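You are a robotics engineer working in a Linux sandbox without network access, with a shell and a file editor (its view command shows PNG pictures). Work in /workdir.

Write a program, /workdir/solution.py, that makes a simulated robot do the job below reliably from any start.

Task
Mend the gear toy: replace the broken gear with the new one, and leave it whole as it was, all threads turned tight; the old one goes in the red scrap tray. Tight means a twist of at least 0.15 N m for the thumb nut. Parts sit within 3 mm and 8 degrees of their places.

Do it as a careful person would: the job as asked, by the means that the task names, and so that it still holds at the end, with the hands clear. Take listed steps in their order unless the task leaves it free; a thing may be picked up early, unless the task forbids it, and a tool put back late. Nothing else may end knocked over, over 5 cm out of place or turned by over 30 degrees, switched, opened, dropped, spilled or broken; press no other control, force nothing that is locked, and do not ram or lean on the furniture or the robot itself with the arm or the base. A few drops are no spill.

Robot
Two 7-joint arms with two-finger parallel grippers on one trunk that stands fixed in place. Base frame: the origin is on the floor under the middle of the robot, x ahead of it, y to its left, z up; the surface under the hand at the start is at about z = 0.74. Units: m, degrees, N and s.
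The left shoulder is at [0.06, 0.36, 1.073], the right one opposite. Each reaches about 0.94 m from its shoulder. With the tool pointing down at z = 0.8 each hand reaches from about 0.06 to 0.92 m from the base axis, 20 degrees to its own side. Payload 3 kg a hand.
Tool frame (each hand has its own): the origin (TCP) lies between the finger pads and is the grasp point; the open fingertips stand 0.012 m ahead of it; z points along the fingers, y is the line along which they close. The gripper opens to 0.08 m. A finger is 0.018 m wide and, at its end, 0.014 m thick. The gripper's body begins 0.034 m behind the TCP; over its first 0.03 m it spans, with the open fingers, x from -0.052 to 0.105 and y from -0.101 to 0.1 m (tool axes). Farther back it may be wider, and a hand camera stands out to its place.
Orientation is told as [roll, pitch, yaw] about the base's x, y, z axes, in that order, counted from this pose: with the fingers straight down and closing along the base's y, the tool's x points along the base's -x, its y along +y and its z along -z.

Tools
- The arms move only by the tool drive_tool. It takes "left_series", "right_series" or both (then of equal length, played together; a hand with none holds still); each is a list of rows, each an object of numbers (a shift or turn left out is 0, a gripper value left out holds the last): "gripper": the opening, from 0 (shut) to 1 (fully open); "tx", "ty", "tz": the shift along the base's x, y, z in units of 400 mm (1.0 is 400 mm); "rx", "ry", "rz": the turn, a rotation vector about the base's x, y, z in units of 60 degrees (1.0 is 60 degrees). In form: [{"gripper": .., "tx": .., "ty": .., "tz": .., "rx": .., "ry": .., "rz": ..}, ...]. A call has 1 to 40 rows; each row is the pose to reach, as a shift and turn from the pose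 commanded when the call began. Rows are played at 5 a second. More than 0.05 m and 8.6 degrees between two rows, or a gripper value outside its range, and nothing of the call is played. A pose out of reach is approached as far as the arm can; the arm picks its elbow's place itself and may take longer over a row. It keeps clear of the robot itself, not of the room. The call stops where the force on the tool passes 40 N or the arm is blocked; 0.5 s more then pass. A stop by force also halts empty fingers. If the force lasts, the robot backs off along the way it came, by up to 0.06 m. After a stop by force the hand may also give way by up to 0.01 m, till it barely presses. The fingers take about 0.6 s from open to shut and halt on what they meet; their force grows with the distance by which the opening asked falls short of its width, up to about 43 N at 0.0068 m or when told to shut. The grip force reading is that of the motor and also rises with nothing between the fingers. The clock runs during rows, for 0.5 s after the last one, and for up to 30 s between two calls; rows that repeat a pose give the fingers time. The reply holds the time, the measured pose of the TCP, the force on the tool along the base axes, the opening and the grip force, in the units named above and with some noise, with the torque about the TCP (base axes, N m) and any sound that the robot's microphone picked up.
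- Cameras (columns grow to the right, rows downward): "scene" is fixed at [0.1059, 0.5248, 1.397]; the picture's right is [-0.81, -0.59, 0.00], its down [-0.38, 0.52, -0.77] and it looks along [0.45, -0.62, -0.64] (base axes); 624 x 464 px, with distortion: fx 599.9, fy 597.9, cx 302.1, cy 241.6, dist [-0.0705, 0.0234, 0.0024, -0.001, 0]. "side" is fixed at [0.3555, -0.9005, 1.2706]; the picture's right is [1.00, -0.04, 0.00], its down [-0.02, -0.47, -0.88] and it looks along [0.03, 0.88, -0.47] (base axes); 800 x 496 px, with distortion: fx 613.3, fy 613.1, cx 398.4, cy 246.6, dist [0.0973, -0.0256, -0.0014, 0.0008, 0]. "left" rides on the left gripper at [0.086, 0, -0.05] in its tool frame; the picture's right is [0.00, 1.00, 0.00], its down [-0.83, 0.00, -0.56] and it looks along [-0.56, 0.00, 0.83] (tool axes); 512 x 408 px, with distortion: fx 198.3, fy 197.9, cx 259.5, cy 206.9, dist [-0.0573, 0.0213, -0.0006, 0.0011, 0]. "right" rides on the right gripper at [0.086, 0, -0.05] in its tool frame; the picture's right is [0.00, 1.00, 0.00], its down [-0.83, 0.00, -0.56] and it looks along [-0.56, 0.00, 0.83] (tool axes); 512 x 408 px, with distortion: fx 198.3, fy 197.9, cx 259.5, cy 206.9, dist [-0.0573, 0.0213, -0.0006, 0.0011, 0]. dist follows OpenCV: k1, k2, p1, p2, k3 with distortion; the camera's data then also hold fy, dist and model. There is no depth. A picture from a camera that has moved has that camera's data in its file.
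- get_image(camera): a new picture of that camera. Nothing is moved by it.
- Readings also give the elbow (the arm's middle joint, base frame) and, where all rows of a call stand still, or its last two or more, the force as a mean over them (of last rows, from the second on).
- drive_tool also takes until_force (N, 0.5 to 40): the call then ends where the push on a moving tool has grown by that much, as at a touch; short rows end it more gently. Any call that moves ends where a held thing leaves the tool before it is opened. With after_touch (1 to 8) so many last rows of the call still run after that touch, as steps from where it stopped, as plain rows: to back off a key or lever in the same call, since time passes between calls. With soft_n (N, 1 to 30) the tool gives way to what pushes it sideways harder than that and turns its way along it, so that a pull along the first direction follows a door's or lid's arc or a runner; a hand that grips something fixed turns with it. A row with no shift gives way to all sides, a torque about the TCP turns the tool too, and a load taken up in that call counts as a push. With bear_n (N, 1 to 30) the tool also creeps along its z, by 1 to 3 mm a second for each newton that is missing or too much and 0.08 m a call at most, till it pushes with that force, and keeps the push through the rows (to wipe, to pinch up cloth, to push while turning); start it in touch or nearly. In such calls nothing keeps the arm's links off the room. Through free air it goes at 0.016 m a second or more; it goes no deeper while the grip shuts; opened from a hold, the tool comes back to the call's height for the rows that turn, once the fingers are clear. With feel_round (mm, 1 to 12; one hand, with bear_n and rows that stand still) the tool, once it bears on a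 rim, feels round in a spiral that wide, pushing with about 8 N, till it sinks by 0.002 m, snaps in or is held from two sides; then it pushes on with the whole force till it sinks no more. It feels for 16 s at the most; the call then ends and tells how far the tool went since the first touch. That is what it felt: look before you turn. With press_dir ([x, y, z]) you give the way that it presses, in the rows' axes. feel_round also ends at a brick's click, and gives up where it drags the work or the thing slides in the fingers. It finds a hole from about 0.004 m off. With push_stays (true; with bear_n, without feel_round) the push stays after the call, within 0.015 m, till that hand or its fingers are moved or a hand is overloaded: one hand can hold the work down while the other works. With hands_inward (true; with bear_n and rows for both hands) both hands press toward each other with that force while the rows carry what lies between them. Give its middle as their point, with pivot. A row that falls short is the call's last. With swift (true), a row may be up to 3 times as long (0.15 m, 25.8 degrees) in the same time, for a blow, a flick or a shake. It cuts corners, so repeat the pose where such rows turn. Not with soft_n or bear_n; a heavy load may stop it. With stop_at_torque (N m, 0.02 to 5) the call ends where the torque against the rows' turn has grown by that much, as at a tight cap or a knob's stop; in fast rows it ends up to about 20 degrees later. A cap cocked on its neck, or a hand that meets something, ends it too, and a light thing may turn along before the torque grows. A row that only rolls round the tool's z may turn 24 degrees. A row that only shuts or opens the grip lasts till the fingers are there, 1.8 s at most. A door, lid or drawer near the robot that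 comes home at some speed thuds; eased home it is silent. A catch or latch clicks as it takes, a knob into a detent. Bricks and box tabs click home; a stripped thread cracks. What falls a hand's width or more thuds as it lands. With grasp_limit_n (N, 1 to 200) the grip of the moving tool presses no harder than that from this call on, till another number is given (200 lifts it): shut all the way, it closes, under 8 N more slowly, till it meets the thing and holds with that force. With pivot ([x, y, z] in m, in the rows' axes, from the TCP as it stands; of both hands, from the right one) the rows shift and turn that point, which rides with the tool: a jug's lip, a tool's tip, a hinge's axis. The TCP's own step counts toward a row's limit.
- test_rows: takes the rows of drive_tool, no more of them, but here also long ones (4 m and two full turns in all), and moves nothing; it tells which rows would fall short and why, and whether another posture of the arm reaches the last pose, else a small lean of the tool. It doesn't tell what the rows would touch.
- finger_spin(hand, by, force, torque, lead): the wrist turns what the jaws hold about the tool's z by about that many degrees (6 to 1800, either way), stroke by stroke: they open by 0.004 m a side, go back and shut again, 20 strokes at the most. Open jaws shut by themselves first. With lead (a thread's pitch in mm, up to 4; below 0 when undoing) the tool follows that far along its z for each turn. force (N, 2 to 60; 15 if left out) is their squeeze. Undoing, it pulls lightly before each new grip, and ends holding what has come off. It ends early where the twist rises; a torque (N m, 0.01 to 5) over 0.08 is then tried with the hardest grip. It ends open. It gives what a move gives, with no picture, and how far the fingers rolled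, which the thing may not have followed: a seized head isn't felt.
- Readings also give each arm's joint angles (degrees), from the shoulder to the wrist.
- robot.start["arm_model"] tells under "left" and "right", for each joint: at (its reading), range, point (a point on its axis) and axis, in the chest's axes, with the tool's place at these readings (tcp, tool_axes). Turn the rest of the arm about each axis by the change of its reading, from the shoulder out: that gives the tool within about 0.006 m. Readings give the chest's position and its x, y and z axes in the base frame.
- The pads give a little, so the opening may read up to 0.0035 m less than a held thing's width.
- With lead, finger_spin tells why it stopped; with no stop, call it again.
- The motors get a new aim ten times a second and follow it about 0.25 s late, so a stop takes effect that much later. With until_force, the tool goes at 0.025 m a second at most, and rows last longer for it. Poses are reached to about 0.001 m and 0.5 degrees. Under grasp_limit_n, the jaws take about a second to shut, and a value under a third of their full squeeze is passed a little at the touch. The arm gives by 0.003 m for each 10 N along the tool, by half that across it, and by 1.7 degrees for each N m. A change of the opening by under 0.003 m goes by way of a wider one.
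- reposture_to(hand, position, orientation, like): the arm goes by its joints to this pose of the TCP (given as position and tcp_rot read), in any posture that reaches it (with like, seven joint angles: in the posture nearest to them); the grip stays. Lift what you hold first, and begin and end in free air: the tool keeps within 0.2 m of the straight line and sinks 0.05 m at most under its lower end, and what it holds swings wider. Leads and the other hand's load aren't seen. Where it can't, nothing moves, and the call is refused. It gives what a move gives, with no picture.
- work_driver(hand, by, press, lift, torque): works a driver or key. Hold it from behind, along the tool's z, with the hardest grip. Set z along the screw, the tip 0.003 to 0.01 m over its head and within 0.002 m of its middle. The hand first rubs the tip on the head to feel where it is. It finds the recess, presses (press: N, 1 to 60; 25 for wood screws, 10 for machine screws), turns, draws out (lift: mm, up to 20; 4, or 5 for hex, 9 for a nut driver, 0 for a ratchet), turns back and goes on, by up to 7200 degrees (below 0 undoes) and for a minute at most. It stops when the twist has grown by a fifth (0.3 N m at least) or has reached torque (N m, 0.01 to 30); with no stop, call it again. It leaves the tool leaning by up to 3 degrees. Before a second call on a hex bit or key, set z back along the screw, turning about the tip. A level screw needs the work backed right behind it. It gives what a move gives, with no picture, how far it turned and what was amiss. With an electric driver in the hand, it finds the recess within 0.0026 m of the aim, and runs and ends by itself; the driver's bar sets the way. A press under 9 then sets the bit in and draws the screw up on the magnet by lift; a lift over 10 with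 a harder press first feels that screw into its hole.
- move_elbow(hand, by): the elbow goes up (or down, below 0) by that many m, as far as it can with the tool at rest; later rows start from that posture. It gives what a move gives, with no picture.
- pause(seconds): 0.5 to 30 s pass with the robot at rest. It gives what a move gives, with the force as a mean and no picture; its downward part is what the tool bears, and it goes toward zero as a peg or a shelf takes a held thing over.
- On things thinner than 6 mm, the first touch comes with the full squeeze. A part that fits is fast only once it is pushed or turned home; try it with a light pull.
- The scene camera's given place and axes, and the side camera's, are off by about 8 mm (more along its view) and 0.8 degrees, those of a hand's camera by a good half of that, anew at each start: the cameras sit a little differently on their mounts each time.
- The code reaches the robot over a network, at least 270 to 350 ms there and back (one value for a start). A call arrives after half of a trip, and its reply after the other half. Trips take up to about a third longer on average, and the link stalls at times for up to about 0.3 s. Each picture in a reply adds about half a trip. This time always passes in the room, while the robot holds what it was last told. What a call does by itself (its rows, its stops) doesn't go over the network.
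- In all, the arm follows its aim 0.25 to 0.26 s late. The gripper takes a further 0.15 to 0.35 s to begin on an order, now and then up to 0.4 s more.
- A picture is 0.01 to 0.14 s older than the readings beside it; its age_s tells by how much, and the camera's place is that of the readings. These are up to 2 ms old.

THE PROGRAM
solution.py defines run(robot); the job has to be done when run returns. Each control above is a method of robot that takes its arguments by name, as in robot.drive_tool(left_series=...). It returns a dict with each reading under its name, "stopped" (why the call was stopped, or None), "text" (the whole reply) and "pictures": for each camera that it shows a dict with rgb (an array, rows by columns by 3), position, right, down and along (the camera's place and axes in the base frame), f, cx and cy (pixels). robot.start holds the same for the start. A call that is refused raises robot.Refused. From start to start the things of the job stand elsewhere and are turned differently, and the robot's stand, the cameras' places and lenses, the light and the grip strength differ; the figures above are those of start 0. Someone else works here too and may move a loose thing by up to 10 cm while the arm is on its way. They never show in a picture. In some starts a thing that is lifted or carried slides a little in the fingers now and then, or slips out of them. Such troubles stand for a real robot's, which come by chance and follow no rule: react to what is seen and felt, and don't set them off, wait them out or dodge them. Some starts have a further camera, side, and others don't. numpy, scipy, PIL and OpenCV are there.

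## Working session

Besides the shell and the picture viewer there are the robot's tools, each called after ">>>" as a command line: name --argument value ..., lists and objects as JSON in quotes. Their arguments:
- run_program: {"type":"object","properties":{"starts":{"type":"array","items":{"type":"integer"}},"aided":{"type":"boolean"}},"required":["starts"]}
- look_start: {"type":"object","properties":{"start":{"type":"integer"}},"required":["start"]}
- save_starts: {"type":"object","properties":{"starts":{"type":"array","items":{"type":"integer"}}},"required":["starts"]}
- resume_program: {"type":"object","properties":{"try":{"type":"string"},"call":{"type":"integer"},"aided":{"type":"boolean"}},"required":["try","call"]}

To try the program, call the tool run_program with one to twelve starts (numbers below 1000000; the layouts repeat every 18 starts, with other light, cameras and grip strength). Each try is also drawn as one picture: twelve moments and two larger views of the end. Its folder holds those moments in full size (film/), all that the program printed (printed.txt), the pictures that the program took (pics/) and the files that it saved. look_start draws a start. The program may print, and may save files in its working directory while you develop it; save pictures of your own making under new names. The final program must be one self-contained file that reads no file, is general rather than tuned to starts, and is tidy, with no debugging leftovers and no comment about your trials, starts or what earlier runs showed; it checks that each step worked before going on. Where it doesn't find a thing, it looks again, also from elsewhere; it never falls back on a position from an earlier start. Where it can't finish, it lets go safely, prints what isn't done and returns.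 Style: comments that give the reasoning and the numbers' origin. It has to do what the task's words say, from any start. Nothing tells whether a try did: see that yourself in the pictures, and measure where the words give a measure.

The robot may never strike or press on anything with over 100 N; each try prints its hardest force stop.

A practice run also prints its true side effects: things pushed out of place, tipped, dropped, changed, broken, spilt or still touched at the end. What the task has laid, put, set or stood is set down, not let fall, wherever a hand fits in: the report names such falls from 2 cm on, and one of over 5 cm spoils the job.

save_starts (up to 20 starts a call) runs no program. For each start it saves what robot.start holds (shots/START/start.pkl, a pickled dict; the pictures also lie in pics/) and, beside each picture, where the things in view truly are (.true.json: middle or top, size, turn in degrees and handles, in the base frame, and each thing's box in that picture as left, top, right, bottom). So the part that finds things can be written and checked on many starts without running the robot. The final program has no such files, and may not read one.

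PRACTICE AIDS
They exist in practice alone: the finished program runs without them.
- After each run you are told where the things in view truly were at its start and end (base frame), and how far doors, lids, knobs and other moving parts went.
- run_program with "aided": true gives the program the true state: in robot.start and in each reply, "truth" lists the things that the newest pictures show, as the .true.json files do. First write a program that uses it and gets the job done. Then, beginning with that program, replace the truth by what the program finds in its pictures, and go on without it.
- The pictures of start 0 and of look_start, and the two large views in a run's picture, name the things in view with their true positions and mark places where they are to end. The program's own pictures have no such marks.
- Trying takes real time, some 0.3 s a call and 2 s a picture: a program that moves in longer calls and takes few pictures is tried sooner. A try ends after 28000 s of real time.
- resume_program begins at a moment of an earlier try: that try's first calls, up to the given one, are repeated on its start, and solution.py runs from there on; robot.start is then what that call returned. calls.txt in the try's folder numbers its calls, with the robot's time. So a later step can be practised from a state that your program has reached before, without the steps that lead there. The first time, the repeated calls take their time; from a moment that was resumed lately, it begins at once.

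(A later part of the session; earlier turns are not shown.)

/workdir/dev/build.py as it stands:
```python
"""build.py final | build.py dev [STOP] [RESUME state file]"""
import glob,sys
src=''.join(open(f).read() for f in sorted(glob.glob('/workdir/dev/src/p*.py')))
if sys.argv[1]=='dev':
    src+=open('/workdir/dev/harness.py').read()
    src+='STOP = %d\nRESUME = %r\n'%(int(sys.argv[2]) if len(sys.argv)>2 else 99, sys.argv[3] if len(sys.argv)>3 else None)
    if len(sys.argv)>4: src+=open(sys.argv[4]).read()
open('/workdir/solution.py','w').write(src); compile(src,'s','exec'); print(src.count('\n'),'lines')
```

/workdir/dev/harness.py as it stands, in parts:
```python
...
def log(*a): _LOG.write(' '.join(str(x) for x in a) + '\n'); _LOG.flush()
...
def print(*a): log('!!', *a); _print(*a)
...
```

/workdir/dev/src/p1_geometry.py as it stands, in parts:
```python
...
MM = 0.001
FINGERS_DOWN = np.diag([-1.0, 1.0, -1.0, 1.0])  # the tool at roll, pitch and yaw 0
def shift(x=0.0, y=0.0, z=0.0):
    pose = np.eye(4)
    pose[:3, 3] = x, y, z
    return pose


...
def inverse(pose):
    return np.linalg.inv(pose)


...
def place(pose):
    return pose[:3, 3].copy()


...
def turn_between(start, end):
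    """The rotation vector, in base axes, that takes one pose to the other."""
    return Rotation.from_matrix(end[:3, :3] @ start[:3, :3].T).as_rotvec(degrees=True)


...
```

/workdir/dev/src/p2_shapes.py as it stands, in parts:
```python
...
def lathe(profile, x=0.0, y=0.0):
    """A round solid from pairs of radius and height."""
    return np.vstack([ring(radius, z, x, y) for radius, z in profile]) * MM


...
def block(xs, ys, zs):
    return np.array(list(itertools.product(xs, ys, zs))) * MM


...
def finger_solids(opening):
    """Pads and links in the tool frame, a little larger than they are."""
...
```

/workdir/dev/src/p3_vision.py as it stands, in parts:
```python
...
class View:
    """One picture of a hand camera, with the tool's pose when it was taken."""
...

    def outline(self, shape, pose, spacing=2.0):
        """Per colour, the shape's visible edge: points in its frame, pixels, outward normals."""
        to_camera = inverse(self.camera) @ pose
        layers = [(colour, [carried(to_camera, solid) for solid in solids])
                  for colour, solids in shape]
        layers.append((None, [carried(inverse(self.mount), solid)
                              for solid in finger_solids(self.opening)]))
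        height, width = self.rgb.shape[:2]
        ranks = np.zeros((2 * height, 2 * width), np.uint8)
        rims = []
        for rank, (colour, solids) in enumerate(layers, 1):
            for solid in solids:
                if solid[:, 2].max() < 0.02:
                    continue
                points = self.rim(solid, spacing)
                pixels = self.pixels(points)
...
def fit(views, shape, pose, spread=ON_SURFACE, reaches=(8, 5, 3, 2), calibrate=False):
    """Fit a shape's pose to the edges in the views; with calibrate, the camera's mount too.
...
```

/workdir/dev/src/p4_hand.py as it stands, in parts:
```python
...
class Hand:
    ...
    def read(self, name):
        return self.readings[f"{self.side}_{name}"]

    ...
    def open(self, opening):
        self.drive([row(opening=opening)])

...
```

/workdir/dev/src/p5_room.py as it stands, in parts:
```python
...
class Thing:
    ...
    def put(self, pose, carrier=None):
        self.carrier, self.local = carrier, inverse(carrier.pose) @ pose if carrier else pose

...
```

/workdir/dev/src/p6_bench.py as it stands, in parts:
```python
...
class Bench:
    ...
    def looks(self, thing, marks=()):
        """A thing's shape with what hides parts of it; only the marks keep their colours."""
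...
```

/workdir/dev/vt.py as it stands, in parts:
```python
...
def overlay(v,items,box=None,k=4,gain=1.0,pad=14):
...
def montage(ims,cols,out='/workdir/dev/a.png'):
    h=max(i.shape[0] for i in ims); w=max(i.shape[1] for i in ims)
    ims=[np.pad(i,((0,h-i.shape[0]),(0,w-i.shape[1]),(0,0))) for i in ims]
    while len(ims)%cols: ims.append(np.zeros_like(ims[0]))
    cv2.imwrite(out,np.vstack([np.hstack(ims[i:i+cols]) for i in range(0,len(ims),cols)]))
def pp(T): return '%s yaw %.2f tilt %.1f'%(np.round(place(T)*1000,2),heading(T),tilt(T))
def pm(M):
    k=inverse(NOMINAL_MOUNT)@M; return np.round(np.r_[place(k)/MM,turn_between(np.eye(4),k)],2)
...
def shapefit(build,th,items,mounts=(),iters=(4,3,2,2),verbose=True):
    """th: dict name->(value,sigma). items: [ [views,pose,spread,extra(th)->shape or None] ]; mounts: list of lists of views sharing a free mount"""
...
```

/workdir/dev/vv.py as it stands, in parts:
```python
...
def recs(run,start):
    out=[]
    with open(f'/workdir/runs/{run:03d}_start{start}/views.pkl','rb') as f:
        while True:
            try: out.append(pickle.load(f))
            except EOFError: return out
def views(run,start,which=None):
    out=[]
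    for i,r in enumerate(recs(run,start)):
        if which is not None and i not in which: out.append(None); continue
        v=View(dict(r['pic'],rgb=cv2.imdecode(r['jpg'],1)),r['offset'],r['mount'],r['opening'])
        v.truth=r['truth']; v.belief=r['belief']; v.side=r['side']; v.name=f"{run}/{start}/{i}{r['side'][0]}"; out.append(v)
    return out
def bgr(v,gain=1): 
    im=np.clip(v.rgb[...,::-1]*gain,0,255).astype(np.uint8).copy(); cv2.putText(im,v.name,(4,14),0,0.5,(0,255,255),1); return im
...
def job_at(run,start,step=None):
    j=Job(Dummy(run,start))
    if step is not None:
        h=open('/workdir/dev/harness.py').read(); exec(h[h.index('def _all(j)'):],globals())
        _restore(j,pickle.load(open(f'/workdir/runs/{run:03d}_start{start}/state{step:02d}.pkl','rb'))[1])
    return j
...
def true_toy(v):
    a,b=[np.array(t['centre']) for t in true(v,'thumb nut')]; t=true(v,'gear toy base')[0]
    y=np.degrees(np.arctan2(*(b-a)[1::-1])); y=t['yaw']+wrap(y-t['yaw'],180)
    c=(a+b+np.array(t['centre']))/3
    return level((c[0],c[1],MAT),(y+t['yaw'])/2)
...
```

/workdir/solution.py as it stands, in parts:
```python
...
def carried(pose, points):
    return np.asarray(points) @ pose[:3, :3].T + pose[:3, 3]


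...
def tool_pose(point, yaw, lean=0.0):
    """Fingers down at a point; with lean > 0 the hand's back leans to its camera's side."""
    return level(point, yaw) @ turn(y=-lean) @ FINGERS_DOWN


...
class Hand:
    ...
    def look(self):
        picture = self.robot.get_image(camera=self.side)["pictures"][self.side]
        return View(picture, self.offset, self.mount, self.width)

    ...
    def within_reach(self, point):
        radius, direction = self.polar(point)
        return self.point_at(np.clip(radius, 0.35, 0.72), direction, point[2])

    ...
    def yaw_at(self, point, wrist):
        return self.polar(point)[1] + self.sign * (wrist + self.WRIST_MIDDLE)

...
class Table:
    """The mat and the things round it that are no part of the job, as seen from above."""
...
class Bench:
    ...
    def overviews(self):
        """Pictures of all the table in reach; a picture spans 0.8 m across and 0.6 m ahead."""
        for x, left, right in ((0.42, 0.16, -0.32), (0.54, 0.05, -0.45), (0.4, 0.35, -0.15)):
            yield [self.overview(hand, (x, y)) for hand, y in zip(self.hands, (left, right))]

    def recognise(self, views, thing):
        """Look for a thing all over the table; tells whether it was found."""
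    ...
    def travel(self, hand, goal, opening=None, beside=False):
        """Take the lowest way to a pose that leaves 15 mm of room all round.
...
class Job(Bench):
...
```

View /workdir/dev/a.png

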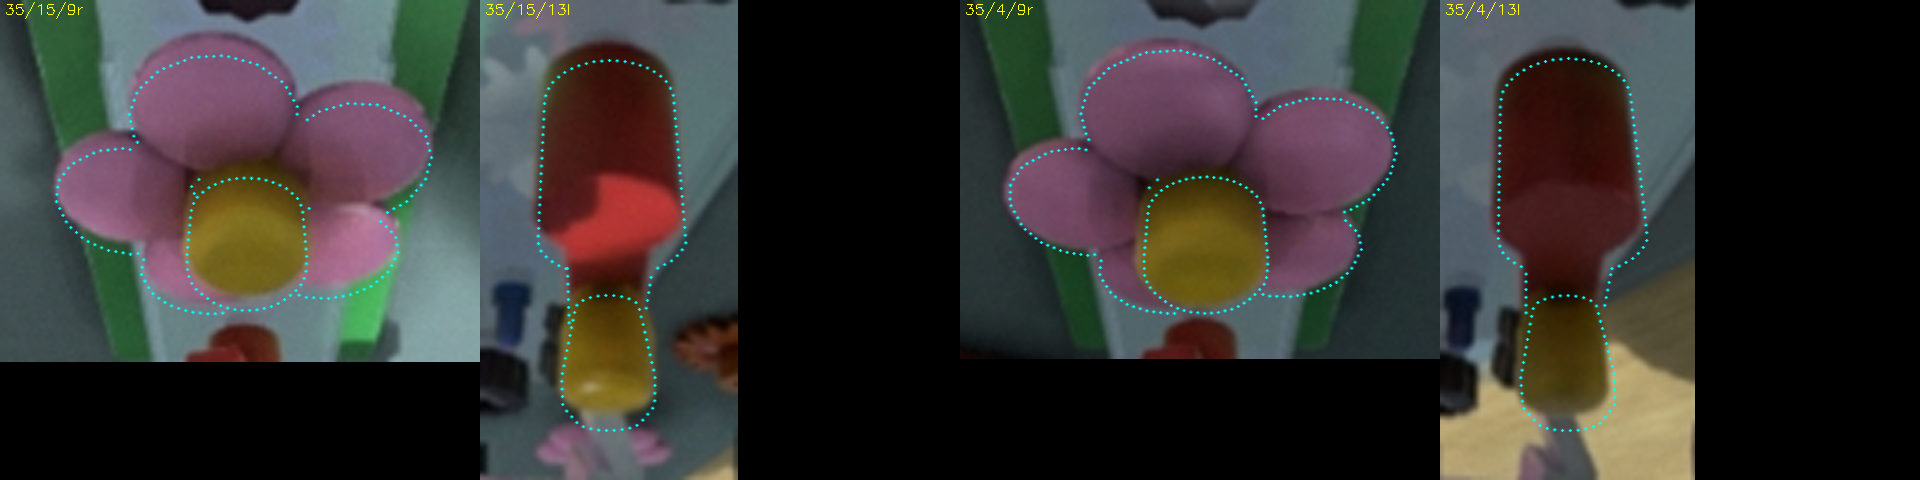

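```bash
cd /workdir; cat > dev/t1.py <<'EOF'
exec(open('/workdir/dev/vv.py').read())
import re
for s in (15,):
    L=open(f'runs/035_start{s}/log.txt').read().split('\n'); V=views(35,s,range(22)); R=recs(35,s)
    last={}
    for l in L:
        m=re.match(r'#\d+ \d+s (.) x\d+ (\[.*?\]) (\[.*?\])',l)
        if m: last[m[1]]=(eval(m[2]),eval(m[3]))
        m=re.match(r'#\d+ pic(\d+) (.)',l)
        if m and int(m[1])<22:
            v=V[int(m[1])]; p,r=last[m[2]]; T=shift(*p); T[:3,:3]=Rotation.from_euler('xyz',r,degrees=True).as_matrix(); T=T@FINGERS_DOWN
            print(v.name,np.round(np.r_[(place(v.tool)-place(T))*1000,turn_between(T,v.tool)],1),R[int(m[1])]['pic'].get('age_s'),r)
print({k:v for k,v in R[3]['pic'].items()})
V=views(35,11,range(17)); j=job_at(35,11,1); T=true_toy(V[2]); ims=[]
for i in (2,3,4,8,9,10,11,12):
    v=V[i]; v.mount=j.hands[v.side=='right'].mount; ims.append(overlay(v,[(j.looks(j.toy),T)],box=(60,0,452,360),k=1.2))
montage(ims,4)
EOF
python3 dev/t1.py; grep -n "measure\|mount\|!!" runs/035_start11/log.txt | head -12 | cut -c1-180
```

```text
35/15/0l [ 0.3 -0.   0.2 -0.  -0.1  0.1] 0.038 [0.0, 15.1, -0.1]
35/15/1r [-0.   0.   1.1  0.  -0.1  0.1] 0.048 [-0.1, 15.1, -0.1]
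35/15/2r [-0.4 -0.1 -0.1  0.  -0.   0.1] 0.037 [0.1, -0.1, 84.7]
35/15/3r [ 0.4  0.4 -0.9  0.1 -0.1  0.1] 0.046 [0.1, 0.0, -156.6]
35/15/4r [ 0.7 -0.1  0.1 -0.   0.1  0. ] 0.019 [-0.1, -0.1, -34.5]
35/15/5l [ 0.1 -0.1  0.2 -0.  -0.1  0.1] 0.046 [-0.2, 0.1, -99.4]
35/15/6l [ 0.4  0.1 -0.3  0.1 -0.   0.1] 0.041 [0.3, 0.1, 147.6]
35/15/7l [ 0.5  0.3 -0.  -0.  -0.1  0.2] 0.037 [-0.1, -0.3, 13.6]
35/15/8l [-0.1  0.3  0.1  0.1 -0.   0.1] 0.035 [-0.1, 0.3, -90.0]
35/15/9r [-0.2 -0.3 -0.2 -0.1 -0.   0.1] 0.047 [0.1, -17.9, 90.6]
35/15/10r [ 0.1 -0.2 -0.2 -0.  -0.1  0. ] 0.036 [-0.1, -18.0, 90.4]
35/15/11r [-0.2 -0.2 -0.  -0.  -0.   0.1] 0.046 [-0.2, -16.7, 91.4]
35/15/12r [-0.2 -0.2 -0.2  0.   0.   0.1] 0.039 [0.0, 0.0, 90.5]
35/15/13l [ 0.1  0.4 -0.3 -0.  -0.   0.1] 0.026 [0.1, -17.8, -74.6]
35/15/14r [-0.   0.1 -0.5 -0.   0.   0.1] 0.02 [0.0, 14.8, 0.3]
35/15/15l [ 0.3  0.1  0.1 -0.  -0.   0.1] 0.029 [0.0, 15.0, -0.2]
35/15/16r [ 0.1  0.   0.8  0.  -0.   0. ] 0.047 [0.1, 14.9, 0.0]
35/15/17l [-0.1  0.3 -0.1 -0.   0.   0.1] 0.039 [-0.1, 15.0, 0.0]
35/15/18r [-0.  -0.  -0.7 -0.   0.   0. ] 0.019 [0.1, 15.0, -0.1]
35/15/19l [ 0.3 -0.1  0.3 -0.  -0.1  0.1] 0.034 [0.0, 15.1, 0.2]
35/15/20r [ 0.3  0.5  0.9  0.1 -0.   0.1] 0.021 [-0.4, 15.0, 0.0]
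35/15/21r [-0.1  0.3  0.4 -0.   0.   0.1] 0.036 [0.2, 15.1, 0.1]
{'position': array([ 0.4628, -0.017 ,  0.9511]), 'right': array([ 3.983e-01, -9.173e-01,  5.000e-04]), 'down': array([-0.7595, -0.3294,  0.561 ]), 'along': array([-0.5144, -0.2239, -0.8278]), 'f': 198.3, 'cx': 259.5, 'cy': 206.9, 'fy': 197.9, 'dist': array([-0.0573,  0.0213, -0.0006,  0.0011,  0.    ]), 'model': 'radial', 'age_s': 0.046}
14:!! Trying again: the toy isn't where it was.
30:   mount [  2.25  -1.18 -10.03  -0.13   0.48   0.3 ] (369.7 -259.6 749.0 y-83.3 t0.0) TRUE [0.369, -0.26] y-83.0 t0 z[0.749, 0.805]
39:   mount [-2.38 -0.61 -4.59 -0.66  0.17  0.25] (369.4 -259.4 749.0 y-83.2 t0.0) TRUE [0.369, -0.26] y-83.0 t0 z[0.749, 0.805]
45:   measure toy True share 0.90 (369.5 -259.9 749.0 y-83.1 t0.0) change (0.5 0.0 0.0 y0.1 t0.0) TRUE [0.369, -0.26] y-83.0 t0 z[0.749, 0.805]
56:   measure flower wheel True share 0.91 (374.8 -301.8 797.0 y-68.3 t0.0) change (0.3 0.2 0.0 y-0.2 t0.0) TRUE [0.375, -0.304] y-68.0 t0 z[0.797, 0.835]
73:   measure flower wheel True share 0.91 (497.0 -471.8 749.0 y-68.2 t0.0) change (0.9 -0.0 0.0 y-0.1 t0.0) TRUE [0.498, -0.474] y-68.0 t0 z[0.749, 0.787]
77:   measure toy True share 0.95 (370.0 -258.5 749.0 y-83.4 t0.0) change (-1.3 0.7 0.0 y-0.3 t0.0) TRUE [0.37, -0.26] y-83.0 t0 z[0.749, 0.805]
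87:   measure crank False share 0.39 (365.2 -217.7 797.0 y-68.3 t0.0) change (0.9 -0.3 0.0 y0.0 t0.0) TRUE [0.369, -0.229] y-68.0 t0 z[0.797, 0.841]
88:!! Trying again: the toy isn't where it was.
112:!! Trying again: the toy is nowhere to be seen.
131:!! Trying again: the toy is nowhere to be seen.
150:!! Trying again: the toy is nowhere to be seen.
```

```bash
cd /workdir; cat > dev/t1.py <<'EOF'
exec(open('/workdir/dev/vv.py').read())
ims=[]
for s,i in ((15,2),(15,11),(4,5),(4,11)):
    v=views(35,s,[i])[i]; im=bgr(v,1.5)[230:360,110:410]; ims.append(cv2.resize(im,None,fx=3,fy=3,interpolation=cv2.INTER_CUBIC)); print(v.opening)
montage(ims,2)
EOF
python3 dev/t1.py
```

```text
0.0799
0.0354
0.0796
0.0365
```

View /workdir/dev/a.png

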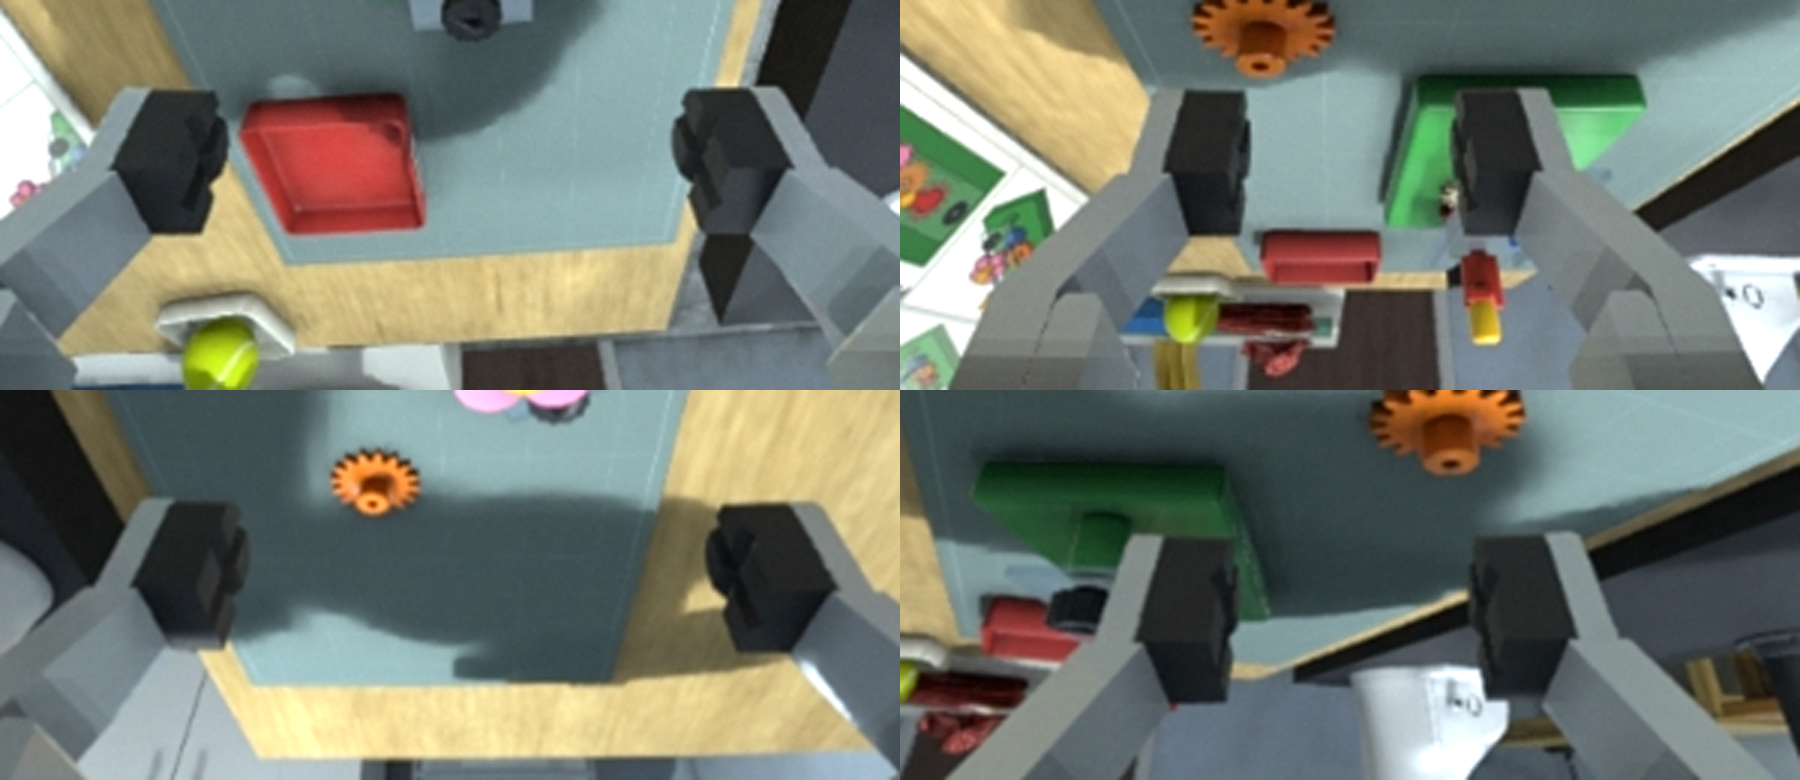

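```bash
cd /workdir; cat > dev/x_cal.py <<'EOF'
def _survey(s):
    views = next(s.overviews()); s.table = Table(views); s.recognise(views, s.toy)
    for hand in s.hands[::-1]:
        for wrist, along, height, lean, op in ((0,0,0.19,0,.08), (-115,-.04,.15,0,.08), (-115,0,.14,22,.03), (-115,0,.15,-22,.08), (0,0,.15,-22,.02), (0,0,.14,22,.08), (115,.04,.14,0,.05),(115,0,.14,22,.08),(115,0,.15,-22,.03)):
            point = hand.within_reach(carried(s.toy.pose, (along, 0, height)))
            s.travel(hand, tool_pose(point, hand.yaw_at(point, wrist), lean), op)
            hand.look()
Job.survey = _survey
EOF
python3 dev/build.py dev 1 >/dev/null; cat dev/x_cal.py >> solution.py
```

```text
(no output)
```

>>> run_program --starts '[15,4,7,13]' --aided true

```text
start 15: the program ran to its end; ended at 91 s after 42 calls; force stops 0; side effects: none; picture: runs/036_start15/film.png
truly, at the start (base frame, m): gear toy base middle [0.38, -0.089, 0.777], turned -90.0 degrees; crank gear middle [0.38, -0.047, 0.788], turned -75.0 degrees; flower gear middle [0.381, -0.131, 0.788], turned -75.0 degrees; new gear middle [0.494, -0.236, 0.759], turned 116.0 degrees; gear cover middle [0.38, -0.089, 0.795], turned -90.0 degrees; thumb nut middle [0.38, -0.005, 0.801], turned -90.0 degrees; thumb nut middle [0.381, -0.173, 0.801], turned -90.0 degrees; crank middle [0.383, -0.058, 0.819], turned -75.0 degrees; flower wheel middle [0.381, -0.133, 0.816], turned -75.0 degrees; broken gear middle [0.383, -0.089, 0.778], turned -90.0 degrees; scrap top [0.474, 0.161, 0.753], turned -90.0 degrees; red scrap tray middle [0.474, 0.161, 0.761], turned -90.0 degrees; gear toy leaflet middle [0.743, 0.01, 0.873], turned -87.0 degrees; repair board middle [0.396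, -0.11, 0.744], turned -90.0 degrees; sample pot plant middle [0.874, -0.44, 0.851], turned -90.0 degrees; tennis ball middle [0.634, 0.42, 0.777], turned 101.0 degrees
truly, at the end (base frame, m): gear toy base middle [0.38, -0.089, 0.777], turned -90.0 degrees; crank gear middle [0.38, -0.047, 0.788], turned -75.0 degrees; flower gear middle [0.381, -0.131, 0.788], turned -75.0 degrees; new gear middle [0.494, -0.236, 0.759], turned 116.0 degrees; gear cover middle [0.38, -0.089, 0.795], turned -90.0 degrees; thumb nut middle [0.38, -0.005, 0.801], turned -90.0 degrees; thumb nut middle [0.381, -0.173, 0.801], turned -90.0 degrees; crank middle [0.383, -0.058, 0.819], turned -75.0 degrees; flower wheel middle [0.381, -0.133, 0.816], turned -75.0 degrees; broken gear middle [0.383, -0.089, 0.778], turned -90.0 degrees; scrap top [0.474, 0.161, 0.753], turned -90.0 degrees; repair board middle [0.396, -0.11, 0.744], turned -90.0 degrees; red scrap tray middle [0.474, 0.161, 0.761], turned -90.0 degrees; gear toy leaflet middle [0.743, 0.01, 0.873], turned -87.0 degrees
DONE 90.7 real 122 cpu 7

start 4: the program ran to its end; ended at 95 s after 42 calls; force stops 0; side effects: none; picture: runs/036_start4/film.png
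truly, at the start (base frame, m): gear toy base middle [0.454, -0.054, 0.777], turned -65.0 degrees; crank gear middle [0.436, -0.016, 0.788], turned -50.0 degrees; flower gear middle [0.472, -0.092, 0.788], turned -50.0 degrees; new gear middle [0.397, -0.242, 0.759], turned 35.0 degrees; gear cover middle [0.454, -0.054, 0.795], turned -65.0 degrees; thumb nut middle [0.419, 0.022, 0.801], turned -65.0 degrees; thumb nut middle [0.49, -0.13, 0.801], turned -65.0 degrees; crank middle [0.443, -0.024, 0.819], turned -50.0 degrees; flower wheel middle [0.473, -0.094, 0.816], turned -50.0 degrees; broken gear middle [0.457, -0.053, 0.778], turned -65.0 degrees; scrap top [0.49, 0.168, 0.753], turned -90.0 degrees; red scrap tray middle [0.49, 0.168, 0.761], turned -90.0 degrees; gear toy leaflet middle [0.785, 0.014, 0.873], turned -83.0 degrees; tennis ball middle [0.637, 0.424, 0.777], turned 97.0 degrees; white odds dish middle [0.637, 0.424, 0.751], turned -82.0 degrees; repair board middle [0.412, -0.102, 0.744], turned -90.0 degrees
truly, at the end (base frame, m): gear toy base middle [0.454, -0.054, 0.777], turned -65.0 degrees; crank gear middle [0.436, -0.016, 0.788], turned -50.0 degrees; flower gear middle [0.472, -0.092, 0.788], turned -50.0 degrees; new gear middle [0.397, -0.242, 0.759], turned 35.0 degrees; gear cover middle [0.454, -0.054, 0.795], turned -65.0 degrees; thumb nut middle [0.419, 0.022, 0.801], turned -65.0 degrees; thumb nut middle [0.49, -0.13, 0.801], turned -65.0 degrees; crank middle [0.443, -0.024, 0.819], turned -50.0 degrees; flower wheel middle [0.473, -0.094, 0.816], turned -50.0 degrees; broken gear middle [0.457, -0.053, 0.778], turned -65.0 degrees; scrap top [0.49, 0.168, 0.753], turned -90.0 degrees; repair board middle [0.412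, -0.102, 0.744], turned -90.0 degrees; red scrap tray middle [0.49, 0.168, 0.761], turned -90.0 degrees; gear toy leaflet middle [0.785, 0.014, 0.873], turned -83.0 degrees; sample pot plant middle [0.874, -0.44, 0.851], turned -90.0 degrees
DONE 94.8 real 124 cpu 7

start 7: the program ran to its end; ended at 91 s after 42 calls; force stops 0; side effects: none; picture: runs/036_start7/film.png
truly, at the start (base frame, m): gear toy base middle [0.394, -0.071, 0.777], turned -74.0 degrees; crank gear middle [0.383, -0.031, 0.788], turned -59.0 degrees; flower gear middle [0.405, -0.112, 0.788], turned -59.0 degrees; new gear middle [0.543, -0.175, 0.759], turned -69.0 degrees; gear cover middle [0.394, -0.071, 0.795], turned -74.0 degrees; thumb nut middle [0.371, 0.01, 0.801], turned -74.0 degrees; thumb nut middle [0.417, -0.152, 0.801], turned -74.0 degrees; crank middle [0.388, -0.04, 0.819], turned -59.0 degrees; flower wheel middle [0.406, -0.113, 0.816], turned -59.0 degrees; broken gear middle [0.397, -0.07, 0.778], turned -74.0 degrees; scrap top [0.478, 0.192, 0.753], turned -89.0 degrees; red scrap tray middle [0.478, 0.192, 0.761], turned -89.0 degrees; gear toy leaflet middle [0.746, 0.038, 0.873], turned -105.0 degrees; repair board middle [0.404, -0.08, 0.744], turned -89.0 degrees; tennis ball middle [0.593, 0.441, 0.777], turned 86.0 degrees
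truly, at the end (base frame, m): gear toy base middle [0.394, -0.071, 0.777], turned -74.0 degrees; crank gear middle [0.383, -0.031, 0.788], turned -59.0 degrees; flower gear middle [0.405, -0.112, 0.788], turned -59.0 degrees; new gear middle [0.543, -0.175, 0.759], turned -69.0 degrees; gear cover middle [0.394, -0.071, 0.795], turned -74.0 degrees; thumb nut middle [0.371, 0.01, 0.801], turned -74.0 degrees; thumb nut middle [0.417, -0.152, 0.801], turned -74.0 degrees; crank middle [0.388, -0.04, 0.819], turned -59.0 degrees; flower wheel middle [0.406, -0.113, 0.816], turned -59.0 degrees; broken gear middle [0.397, -0.07, 0.778], turned -74.0 degrees; scrap top [0.478, 0.192, 0.753], turned -89.0 degrees; repair board middle [0.404, -0.08, 0.744], turned -89.0 degrees; red scrap tray middle [0.478, 0.192, 0.761], turned -89.0 degrees; gear toy leaflet middle [0.746, 0.038, 0.873], turned -105.0 degrees
DONE 90.2 real 128 cpu 7

start 13: the program ran to its end; ended at 93 s after 42 calls; force stops 0; side effects: none; picture: runs/036_start13/film.png
truly, at the start (base frame, m): gear toy base middle [0.436, -0.205, 0.777], turned -81.0 degrees; crank gear middle [0.429, -0.163, 0.788], turned -66.0 degrees; flower gear middle [0.443, -0.246, 0.788], turned -66.0 degrees; new gear middle [0.594, -0.359, 0.759], turned 2.0 degrees; gear cover middle [0.436, -0.205, 0.795], turned -81.0 degrees; thumb nut middle [0.422, -0.122, 0.801], turned -81.0 degrees; thumb nut middle [0.449, -0.288, 0.801], turned -81.0 degrees; crank middle [0.434, -0.173, 0.819], turned -66.0 degrees; flower wheel middle [0.443, -0.248, 0.816], turned -66.0 degrees; broken gear middle [0.439, -0.204, 0.778], turned -81.0 degrees; scrap top [0.476, 0.023, 0.753], turned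 94.0 degrees; red scrap tray middle [0.476, 0.023, 0.761], turned 94.0 degrees; gear toy leaflet middle [0.816, -0.05, 0.873], turned -100.0 degrees; repair board middle [0.465, -0.138, 0.744], turned -90.0 degrees
truly, at the end (base frame, m): gear toy base middle [0.436, -0.205, 0.777], turned -81.0 degrees; crank gear middle [0.429, -0.163, 0.788], turned -66.0 degrees; flower gear middle [0.443, -0.246, 0.788], turned -66.0 degrees; new gear middle [0.594, -0.359, 0.759], turned 2.0 degrees; gear cover middle [0.436, -0.205, 0.795], turned -81.0 degrees; thumb nut middle [0.422, -0.122, 0.801], turned -81.0 degrees; thumb nut middle [0.449, -0.288, 0.801], turned -81.0 degrees; crank middle [0.434, -0.173, 0.819], turned -66.0 degrees; flower wheel middle [0.443, -0.248, 0.816], turned -66.0 degrees; broken gear middle [0.439, -0.204, 0.778], turned -81.0 degrees; scrap top [0.476, 0.023, 0.753], turned 94.0 degrees; repair board middle [0.465, -0.138, 0.744], turned -90.0 degrees; red scrap tray middle [0.476, 0.023, 0.761], turned 94.0 degrees; gear toy leaflet middle [0.816, -0.05, 0.873], turned -100.0 degrees
DONE 92.4 real 115 cpu 7
```

```bash
cd /workdir; cat > dev/t2.py <<'EOF'
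exec(open('/workdir/dev/vv.py').read())
H={}
for s in (15,4,7,13):
    V=views(36,s); j=job_at(36,s); T=true_toy(V[2]); j.toy.put(T); sh=j.looks(j.toy)
    for side in ('right','left'):
        W=[v for v in V if v.side==side]
        p,q=fit(W,sh,T,reaches=(14,10,6,4,3,2,2),calibrate=True); a=pm(W[0].mount)
        p2,q2=fit(W,sh,p,(30,30,10,0,0,30),reaches=(3,2,2),calibrate=True)
        print(s,side,pp(inverse(T)@p),a,round(q,2),'| z free',pp(inverse(T)@p2),pm(W[0].mount),round(q2,2))
        print('     ',' '.join(str(np.round(place(inverse(p2)@fit([v],sh,p2,reaches=(3,2))[0])[:2]*1000,1)) for v in W))
        H[s,side]=(W[0].mount,p2)
pickle.dump(H,open('dev/mounts36.pkl','wb'))
EOF
time python3 dev/t2.py
```

```text
15 right [0.43 0.18 0.  ] yaw 0.30 tilt 0.0 [-1.9   3.92 -3.13 -0.08  0.69  0.06] 0.83 | z free [ 0.5   0.12 -1.2 ] yaw 0.32 tilt 0.0 [-1.66  2.54 -2.63 -0.28  0.66  0.01] 0.85
      [-0.9 -0.2] [0. 0.] [-0.4 -1.1] [0.1 0.1] [-0.4 -0.2] [0.9 0.1] [-0.9  0.1] [-0.   0.4] [0.5 1.2] [-0.6 -0.4]
15 left [0.35 0.07 0.  ] yaw 0.35 tilt 0.0 [-0.7   0.02  2.9   0.57  0.18 -0.32] 0.8 | z free [ 0.36  0.06 -0.06] yaw 0.35 tilt 0.0 [-0.71 -0.06  2.91  0.56  0.18 -0.33] 0.8
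      [2.4 0.3] [-0.1 -0. ] [-0.1 -1.4] [0.2 0. ] [0.3 0.1] [-0.2 -0.1] [0.4 0. ] [0.1 1.5] [-0.5 -0. ] [ 0.4 -0. ]
4 right [-0.72  0.55  0.  ] yaw 0.15 tilt 0.0 [-0.44 -0.74  8.68 -0.08  0.13  0.27] 0.84 | z free [-0.72  0.49 -0.61] yaw 0.14 tilt 0.0 [-0.24 -1.44  8.95 -0.18  0.09  0.26] 0.83
      [-0.4 -0.5] [-0.1  0.1] [-0.1 -1.6] [0.  0.1] [-0.3 -0.4] [ 0.6 -0.2] [-0.5  0.2] [-0.3  0. ] [0.1 0.8] [-0.2 -0.2]
4 left [-0.48 -0.47  0.  ] yaw 0.10 tilt 0.0 [-3.99  0.16  0.47 -0.36 -0.35 -0.11] 0.78 | z free [-0.33 -0.52  1.04] yaw 0.13 tilt 0.0 [-4.3   1.41  0.05 -0.17 -0.29 -0.11] 0.82
      [2.3 0.3] [-0.5 -0.1] [0. 0.] [ 0.4 -0.5] [0.3 0.3] [-0.1  0.2] [ 0.4 -0.1] [0.3 1.5] [-0.  -0.1] [-0.1  0.3]
7 right [ 0.29 -0.1   0.  ] yaw -0.23 tilt 0.0 [ 0.69  1.59 -1.71 -0.46  0.27 -0.06] 0.81 | z free [ 0.29 -0.14 -0.53] yaw -0.22 tilt 0.0 [ 0.8   0.98 -1.5  -0.55  0.25 -0.08] 0.81
      [-0.6  0. ] [ 0.2 -0. ] [-0.1 -1.5] [-0.1  0. ] [ 0.1 -0.2] [ 0.4 -0.1] [-0.7  0.1] [-0.2  0.7] [ 0.5 -0.5] [-0.2 -0.2]
7 left [ 0.27 -0.47  0.  ] yaw -0.21 tilt 0.0 [ 1.38  2.01  1.58 -0.83  0.1  -0.42] 0.83 | z free [ 0.32 -0.5   0.99] yaw -0.23 tilt 0.0 [ 1.15  3.08  1.12 -0.68  0.14 -0.39] 0.85
      [ 2.1 -0.1] [-0.3  0.1] [0.3 0.1] [ 0.4 -0.1] [0.1 0.2] [-0.1  0.4] [-0.6 -0. ] [-0.   0.4] [ 0.  -0.1] [-0.2  0.6]
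13 right [0.09 0.17 0.  ] yaw -0.00 tilt 0.0 [ 4.67 -0.32  2.65 -0.07 -0.17 -0.15] 0.85 | z free [0.02 0.23 0.87] yaw -0.04 tilt 0.0 [ 4.42  0.71  2.21  0.08 -0.13 -0.1 ] 0.86
      [0.5 0. ] [-0.1 -0.1] [-0.1 -2. ] [0.3 0.1] [-0.  -0.4] [-0.  -0.2] [0.  0.2] [-0.1 -0.1] [-0.3  0.5] [-0.2 -0.1]
13 left [ 0.24 -0.33  0.  ] yaw 0.02 tilt 0.0 [ 3.24  0.35  0.63 -0.17 -0.61 -0.06] 0.82 | z free [ 0.26 -0.35  0.33] yaw 0.02 tilt 0.0 [ 3.22  0.71  0.5  -0.11 -0.61 -0.07] 0.83
      [ 0.1 -0. ] [-0.4  0. ] [ 0.2 -0. ] [ 0.3 -0.7] [0.7 0.1] [-0.4  0.2] [-0.3 -0.1] [0.5 1.5] [-0.  -0.1] [-0.1  0.2]
real	0m18.995s
user	0m18.955s
sys	0m0.156s
```

```bash
cd /workdir; cat > dev/t2.py <<'EOF'
exec(open('/workdir/dev/vv.py').read())
H=pickle.load(open('dev/mounts36.pkl','rb')); ims=[]
for s in (15,13):
    V=views(36,s); j=job_at(36,s); T=true_toy(V[2]); j.toy.put(T); sh=j.looks(j.toy)
    for side in ('right','left'):
        W=[v for v in V if v.side==side]; M,p=H[s,side]
        for v in W: v.mount=M
        for k,v in enumerate(W):
            q=inverse(p)@fit([v],sh,p,reaches=(3,2))[0]
            print(v.name,k,pp(q),'cam in toy',np.round(place(inverse(p)@v.camera)*1000))
            if s==13 and k in (2,7): ims.append(overlay(v,[(sh,p)],k=700))
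montage(ims,2)
EOF
time python3 dev/t2.py
```

```text
36/15/1r 0 [-0.9  -0.23  0.  ] yaw 0.07 tilt 0.0 cam in toy [232. -32. 347.]
36/15/2r 1 [0.04 0.01 0.  ] yaw -0.05 tilt 0.0 cam in toy [ 89.  -5. 244.]
36/15/3r 2 [-0.4  -1.14  0.  ] yaw 0.05 tilt 0.0 cam in toy [-73.  81. 207.]
36/15/4r 3 [0.1  0.08 0.  ] yaw 0.13 tilt 0.0 cam in toy [-30.  94. 157.]
36/15/5r 4 [-0.44 -0.21  0.  ] yaw 0.13 tilt 0.0 cam in toy [-16.  58. 232.]
36/15/6r 5 [0.86 0.12 0.  ] yaw -0.10 tilt 0.0 cam in toy [ 62.  -2. 233.]
36/15/7r 6 [-0.93  0.1   0.  ] yaw -0.09 tilt 0.0 cam in toy [104.  -7. 159.]
36/15/8r 7 [-0.05  0.4   0.  ] yaw -0.04 tilt 0.0 cam in toy [ -6. -69. 194.]
36/15/9r 8 [0.47 1.24 0.  ] yaw -0.85 tilt 0.0 cam in toy [-47. -87. 159.]
36/15/10r 9 [-0.61 -0.37  0.  ] yaw -0.10 tilt 0.0 cam in toy [-24. -49. 232.]
36/15/0l 0 [2.4  0.27 0.  ] yaw 0.19 tilt 0.0 cam in toy [-249.  -27.  338.]
36/15/11l 1 [-0.13 -0.01  0.  ] yaw 0.01 tilt 0.0 cam in toy [-80.  16. 237.]
36/15/12l 2 [-0.13 -1.4   0.  ] yaw -0.18 tilt 0.0 cam in toy [ 10.  72. 197.]
36/15/13l 3 [0.16 0.   0.  ] yaw 0.11 tilt 0.0 cam in toy [ 57.  82. 153.]
36/15/14l 4 [0.32 0.11 0.  ] yaw -0.08 tilt 0.0 cam in toy [ 38.  52. 226.]
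36/15/15l 5 [-0.18 -0.07  0.  ] yaw -0.06 tilt 0.0 cam in toy [-56.  12. 226.]
36/15/16l 6 [0.44 0.03 0.  ] yaw 0.06 tilt 0.0 cam in toy [-92.  17. 152.]
36/15/17l 7 [0.09 1.45 0.  ] yaw -0.51 tilt 0.0 cam in toy [ 62. -80. 188.]
36/15/18l 8 [-0.51 -0.02  0.  ] yaw -0.03 tilt 0.0 cam in toy [ 29. -92. 153.]
36/15/19l 9 [ 0.42 -0.01  0.  ] yaw -0.08 tilt 0.0 cam in toy [ 21. -56. 225.]
36/13/1r 0 [0.47 0.04 0.  ] yaw -0.03 tilt 0.0 cam in toy [  95. -101.  342.]
36/13/2r 1 [-0.06 -0.06  0.  ] yaw -0.12 tilt 0.0 cam in toy [ 71. -49. 234.]
36/13/3r 2 [-0.05 -2.02  0.  ] yaw -0.16 tilt 0.0 cam in toy [-39.  81. 200.]
36/13/4r 3 [0.33 0.15 0.  ] yaw 0.02 tilt 0.0 cam in toy [ 13.  95. 152.]
36/13/5r 4 [-0.03 -0.38  0.  ] yaw -0.02 tilt 0.0 cam in toy [  9.  59. 227.]
36/13/6r 5 [-0.04 -0.15  0.  ] yaw 0.01 tilt 0.0 cam in toy [ 46. -36. 225.]
36/13/7r 6 [0.03 0.21 0.  ] yaw -0.07 tilt 0.0 cam in toy [ 78. -55. 153.]
36/13/8r 7 [-0.13 -0.09  0.  ] yaw -0.04 tilt 0.0 cam in toy [-39. -36. 188.]
36/13/9r 8 [-0.3   0.47  0.  ] yaw -0.16 tilt 0.0 cam in toy [-84. -51. 152.]
36/13/10r 9 [-0.19 -0.13  0.  ] yaw 0.09 tilt 0.0 cam in toy [-55. -32. 227.]
36/13/0l 0 [ 0.07 -0.01  0.  ] yaw -0.00 tilt 0.0 cam in toy [-379.  -24.  341.]
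36/13/11l 1 [-0.39  0.01  0.  ] yaw -0.01 tilt 0.0 cam in toy [-80.  31. 238.]
36/13/12l 2 [ 0.17 -0.04  0.  ] yaw -0.06 tilt 0.0 cam in toy [ 16.  57. 200.]
36/13/13l 3 [ 0.25 -0.71  0.  ] yaw 0.11 tilt 0.0 cam in toy [ 72.  66. 156.]
36/13/14l 4 [0.68 0.09 0.  ] yaw -0.02 tilt 0.0 cam in toy [ 43.  39. 227.]
36/13/15l 5 [-0.41  0.16  0.  ] yaw 0.01 tilt 0.0 cam in toy [-56.  25. 228.]
36/13/16l 6 [-0.28 -0.12  0.  ] yaw -0.09 tilt 0.0 cam in toy [-93.  35. 154.]
36/13/17l 7 [0.52 1.45 0.  ] yaw -0.34 tilt 0.0 cam in toy [ 39. -86. 190.]
36/13/18l 8 [-0.03 -0.07  0.  ] yaw 0.06 tilt 0.0 cam in toy [  3. -98. 154.]
36/13/19l 9 [-0.08  0.19  0.  ] yaw -0.01 tilt 0.0 cam in toy [  0. -60. 228.]
real	0m4.830s
user	0m4.536s
sys	0m0.273s
```

View /workdir/dev/a.png

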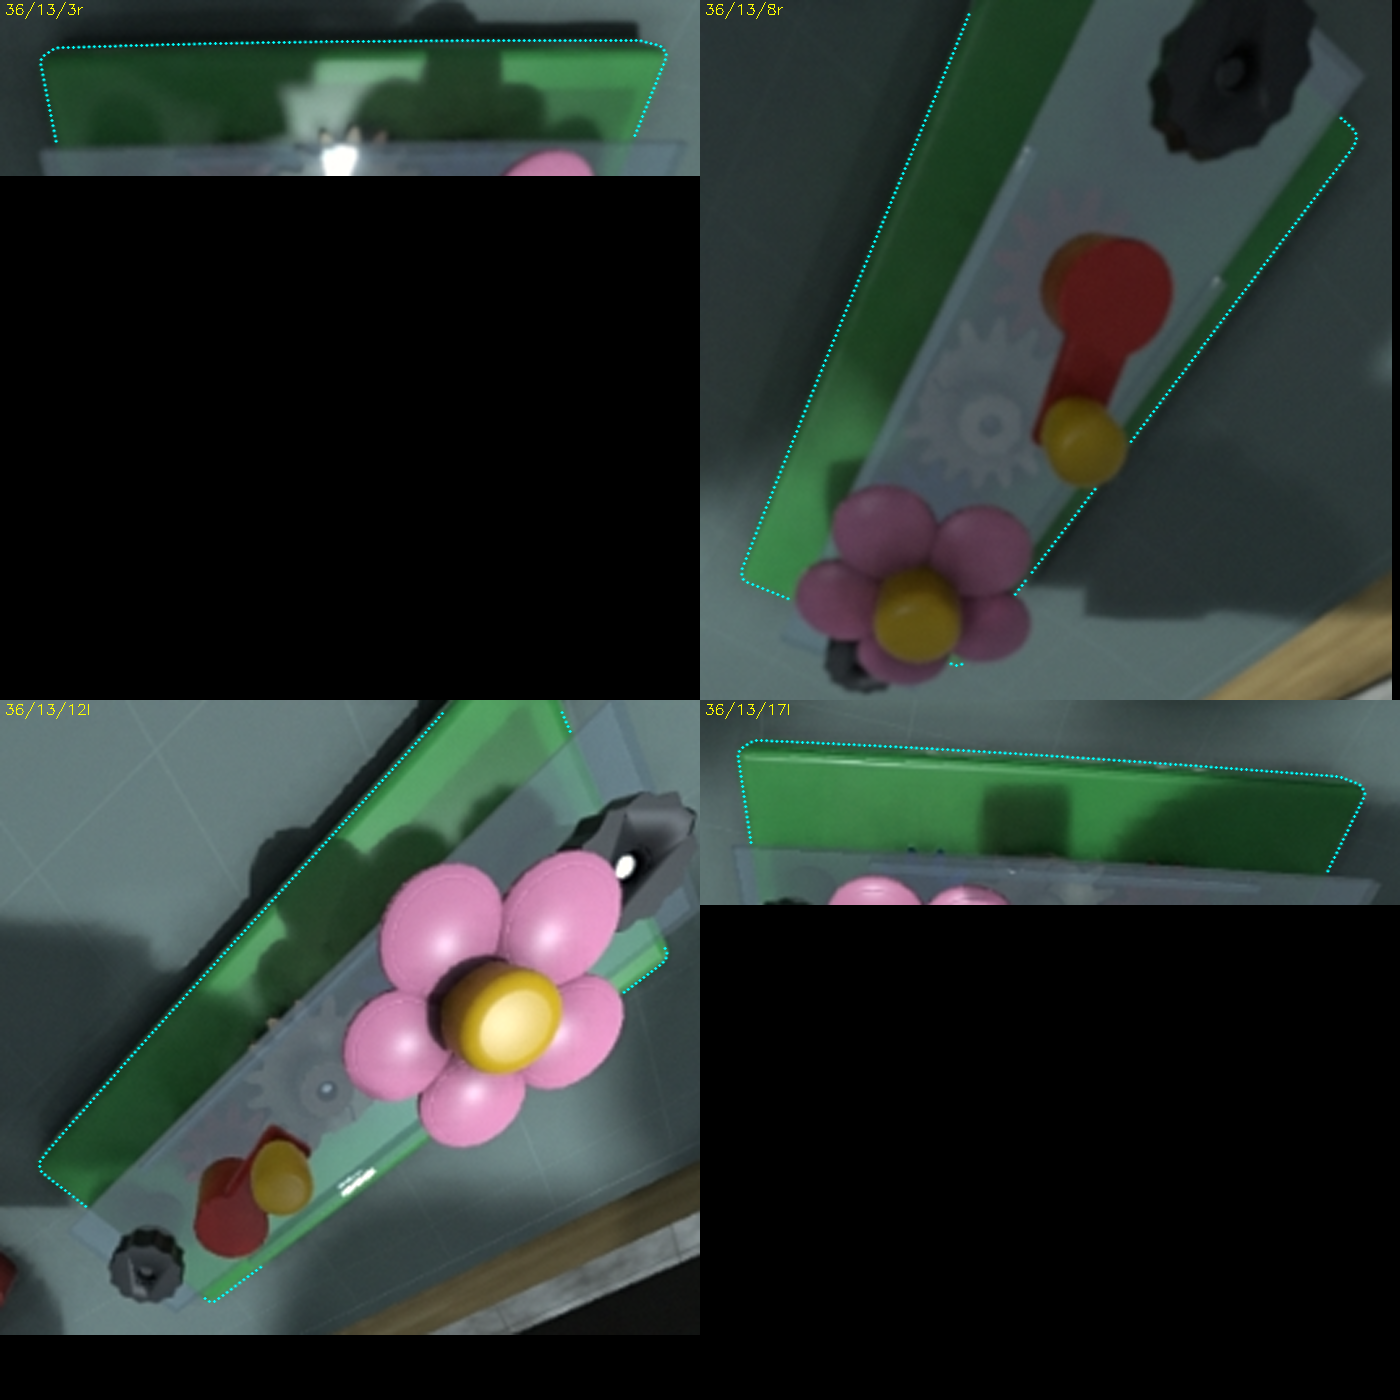

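```bash
cd /workdir; python3 - <<'EOF'
p='dev/src/p3_vision.py'; s=open(p).read()
s=s.replace('''    def outline(self, shape, pose, spacing=2.0):''','''    def outline(self, shape, pose, spacing=2.0, behind_fingers=True):''')
s=s.replace('''        layers.append((None, [carried(inverse(self.mount), solid)
                              for solid in finger_solids(self.opening)]))
''','''        if behind_fingers:
            layers.append((None, [carried(inverse(self.mount), solid)
                                  for solid in finger_solids(self.opening)]))
''')
open(p,'w').write(s)
EOF
cat > dev/t2.py <<'EOF'
exec(open('/workdir/dev/vv.py').read())
import copy
H=pickle.load(open('dev/mounts36.pkl','rb'))
def padshape(P,opening):
    h=opening/MM/2
    return [('black',[q for s in (-1,1) for q in (block([-P['px0'],P['px1']],[s*(h+P['py0']),s*(h+P['py1'])],[P['pz0'],P['pz1']]),
            lathe([(P['pr']*0.75,P['pb']),(P['pr'],P['py0']+1)])[:,[0,2,1]]*[1,s,1]+np.array([0,s*h,P['pc']])*MM)])]
class PV(View):
    def outline(s,sh,T,spacing=2.0): return View.outline(s,sh,T,spacing,False)
th=dict(px0=(9,2),px1=(9,2),py0=(1.5,2),py1=(10,2),pz0=(-9,3),pz1=(12,2),pr=(6,2),pb=(0,1),pc=(0,3))
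items=[]; PVS=[]
for s in (15,4,7,13):
    V=views(36,s)
    for side in ('right','left'):
        for v in [v for v in V if v.side==side][1::2]:
            v.mount=H[s,side][0]; w=copy.copy(v); w.__class__=PV; w.tool=np.eye(4); PVS.append(w)
            items.append([[w],np.eye(4),(0,)*6,(lambda o:lambda P:padshape(P,o))(v.opening)])
S=shapefit(None,th,items,iters=(6,4,3,2,2),verbose=True)
montage([overlay(PVS[k],[S[k]],k=5,gain=1.4,box=(150,245,260,325)) for k in (0,2,4,5,7,12,18,27,33)],3)
for k in range(0,40,5):
    out=[]
    for w,(sh,T) in zip(PVS[k:k+5],S[k:k+5]):
        p,q=fit([w],sh,T,(5,5,5,0,0,0),(4,3,2)); out.append(np.round(place(p)*1000,1).tolist()+[round(q,2)])
    print(PVS[k].name,*out)
EOF
time python3 dev/t2.py | grep -v "^   \["
```

```text
rms 0.347 inl 0.40 px0=8.07(0.14) px1=7.89(0.12) py0=0.11(0.03) py1=9.61(0.05) pz0=-8.42(0.11) pz1=11.24(0.09) pr=6.20(1.12) pb=0.12(0.09) pc=0.72(0.34)
36/15/2r [1.6, -0.3, -0.1, 0.44] [0.9, -0.3, 0.4, 0.5] [0.8, -0.3, 0.3, 0.48] [1.4, -0.3, 0.1, 0.55] [1.4, -0.3, 0.1, 0.53]
36/15/11l [0.2, -0.1, -0.4, 0.31] [-0.2, -0.1, -0.1, 0.41] [-0.2, -0.1, 0.1, 0.48] [-0.3, -0.1, 0.3, 0.52] [-0.2, -0.1, 0.3, 0.51]
36/4/2r [0.5, 0.4, -0.2, 0.37] [0.5, 0.4, -0.4, 0.5] [0.0, 0.5, -0.2, 0.49] [0.2, 0.4, -0.2, 0.52] [0.1, 0.4, -0.1, 0.51]
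36/4/11l [0.6, 0.0, -1.5, 0.4] [-0.4, 0.0, -0.9, 0.29] [-0.3, 0.0, -0.7, 0.49] [0.1, 0.0, -1.0, 0.44] [-0.1, 0.0, -0.9, 0.38]
36/7/2r [0.8, 0.4, -0.3, 0.39] [0.4, 0.4, -0.1, 0.49] [0.2, 0.4, 0.0, 0.47] [0.7, 0.3, -0.2, 0.52] [0.4, 0.4, -0.1, 0.54]
36/7/11l [0.4, -0.1, -0.7, 0.37] [-0.2, -0.0, -0.9, 0.43] [-0.8, -0.0, -0.5, 0.46] [0.1, -0.1, -0.9, 0.49] [0.0, 0.0, -0.7, 0.49]
36/13/2r [-0.4, 0.5, -0.8, 0.47] [-0.8, 0.5, -0.6, 0.48] [-0.8, 0.5, -0.5, 0.34] [-0.4, 0.5, -0.8, 0.54] [-0.1, 0.5, -1.1, 0.49]
36/13/11l [0.4, 0.2, -0.7, 0.39] [-0.4, 0.2, -0.2, 0.36] [-0.7, 0.1, 0.3, 0.46] [0.3, 0.2, -0.4, 0.51] [0.0, 0.3, -0.2, 0.52]
real	0m8.410s
user	0m8.246s
sys	0m0.348s
```

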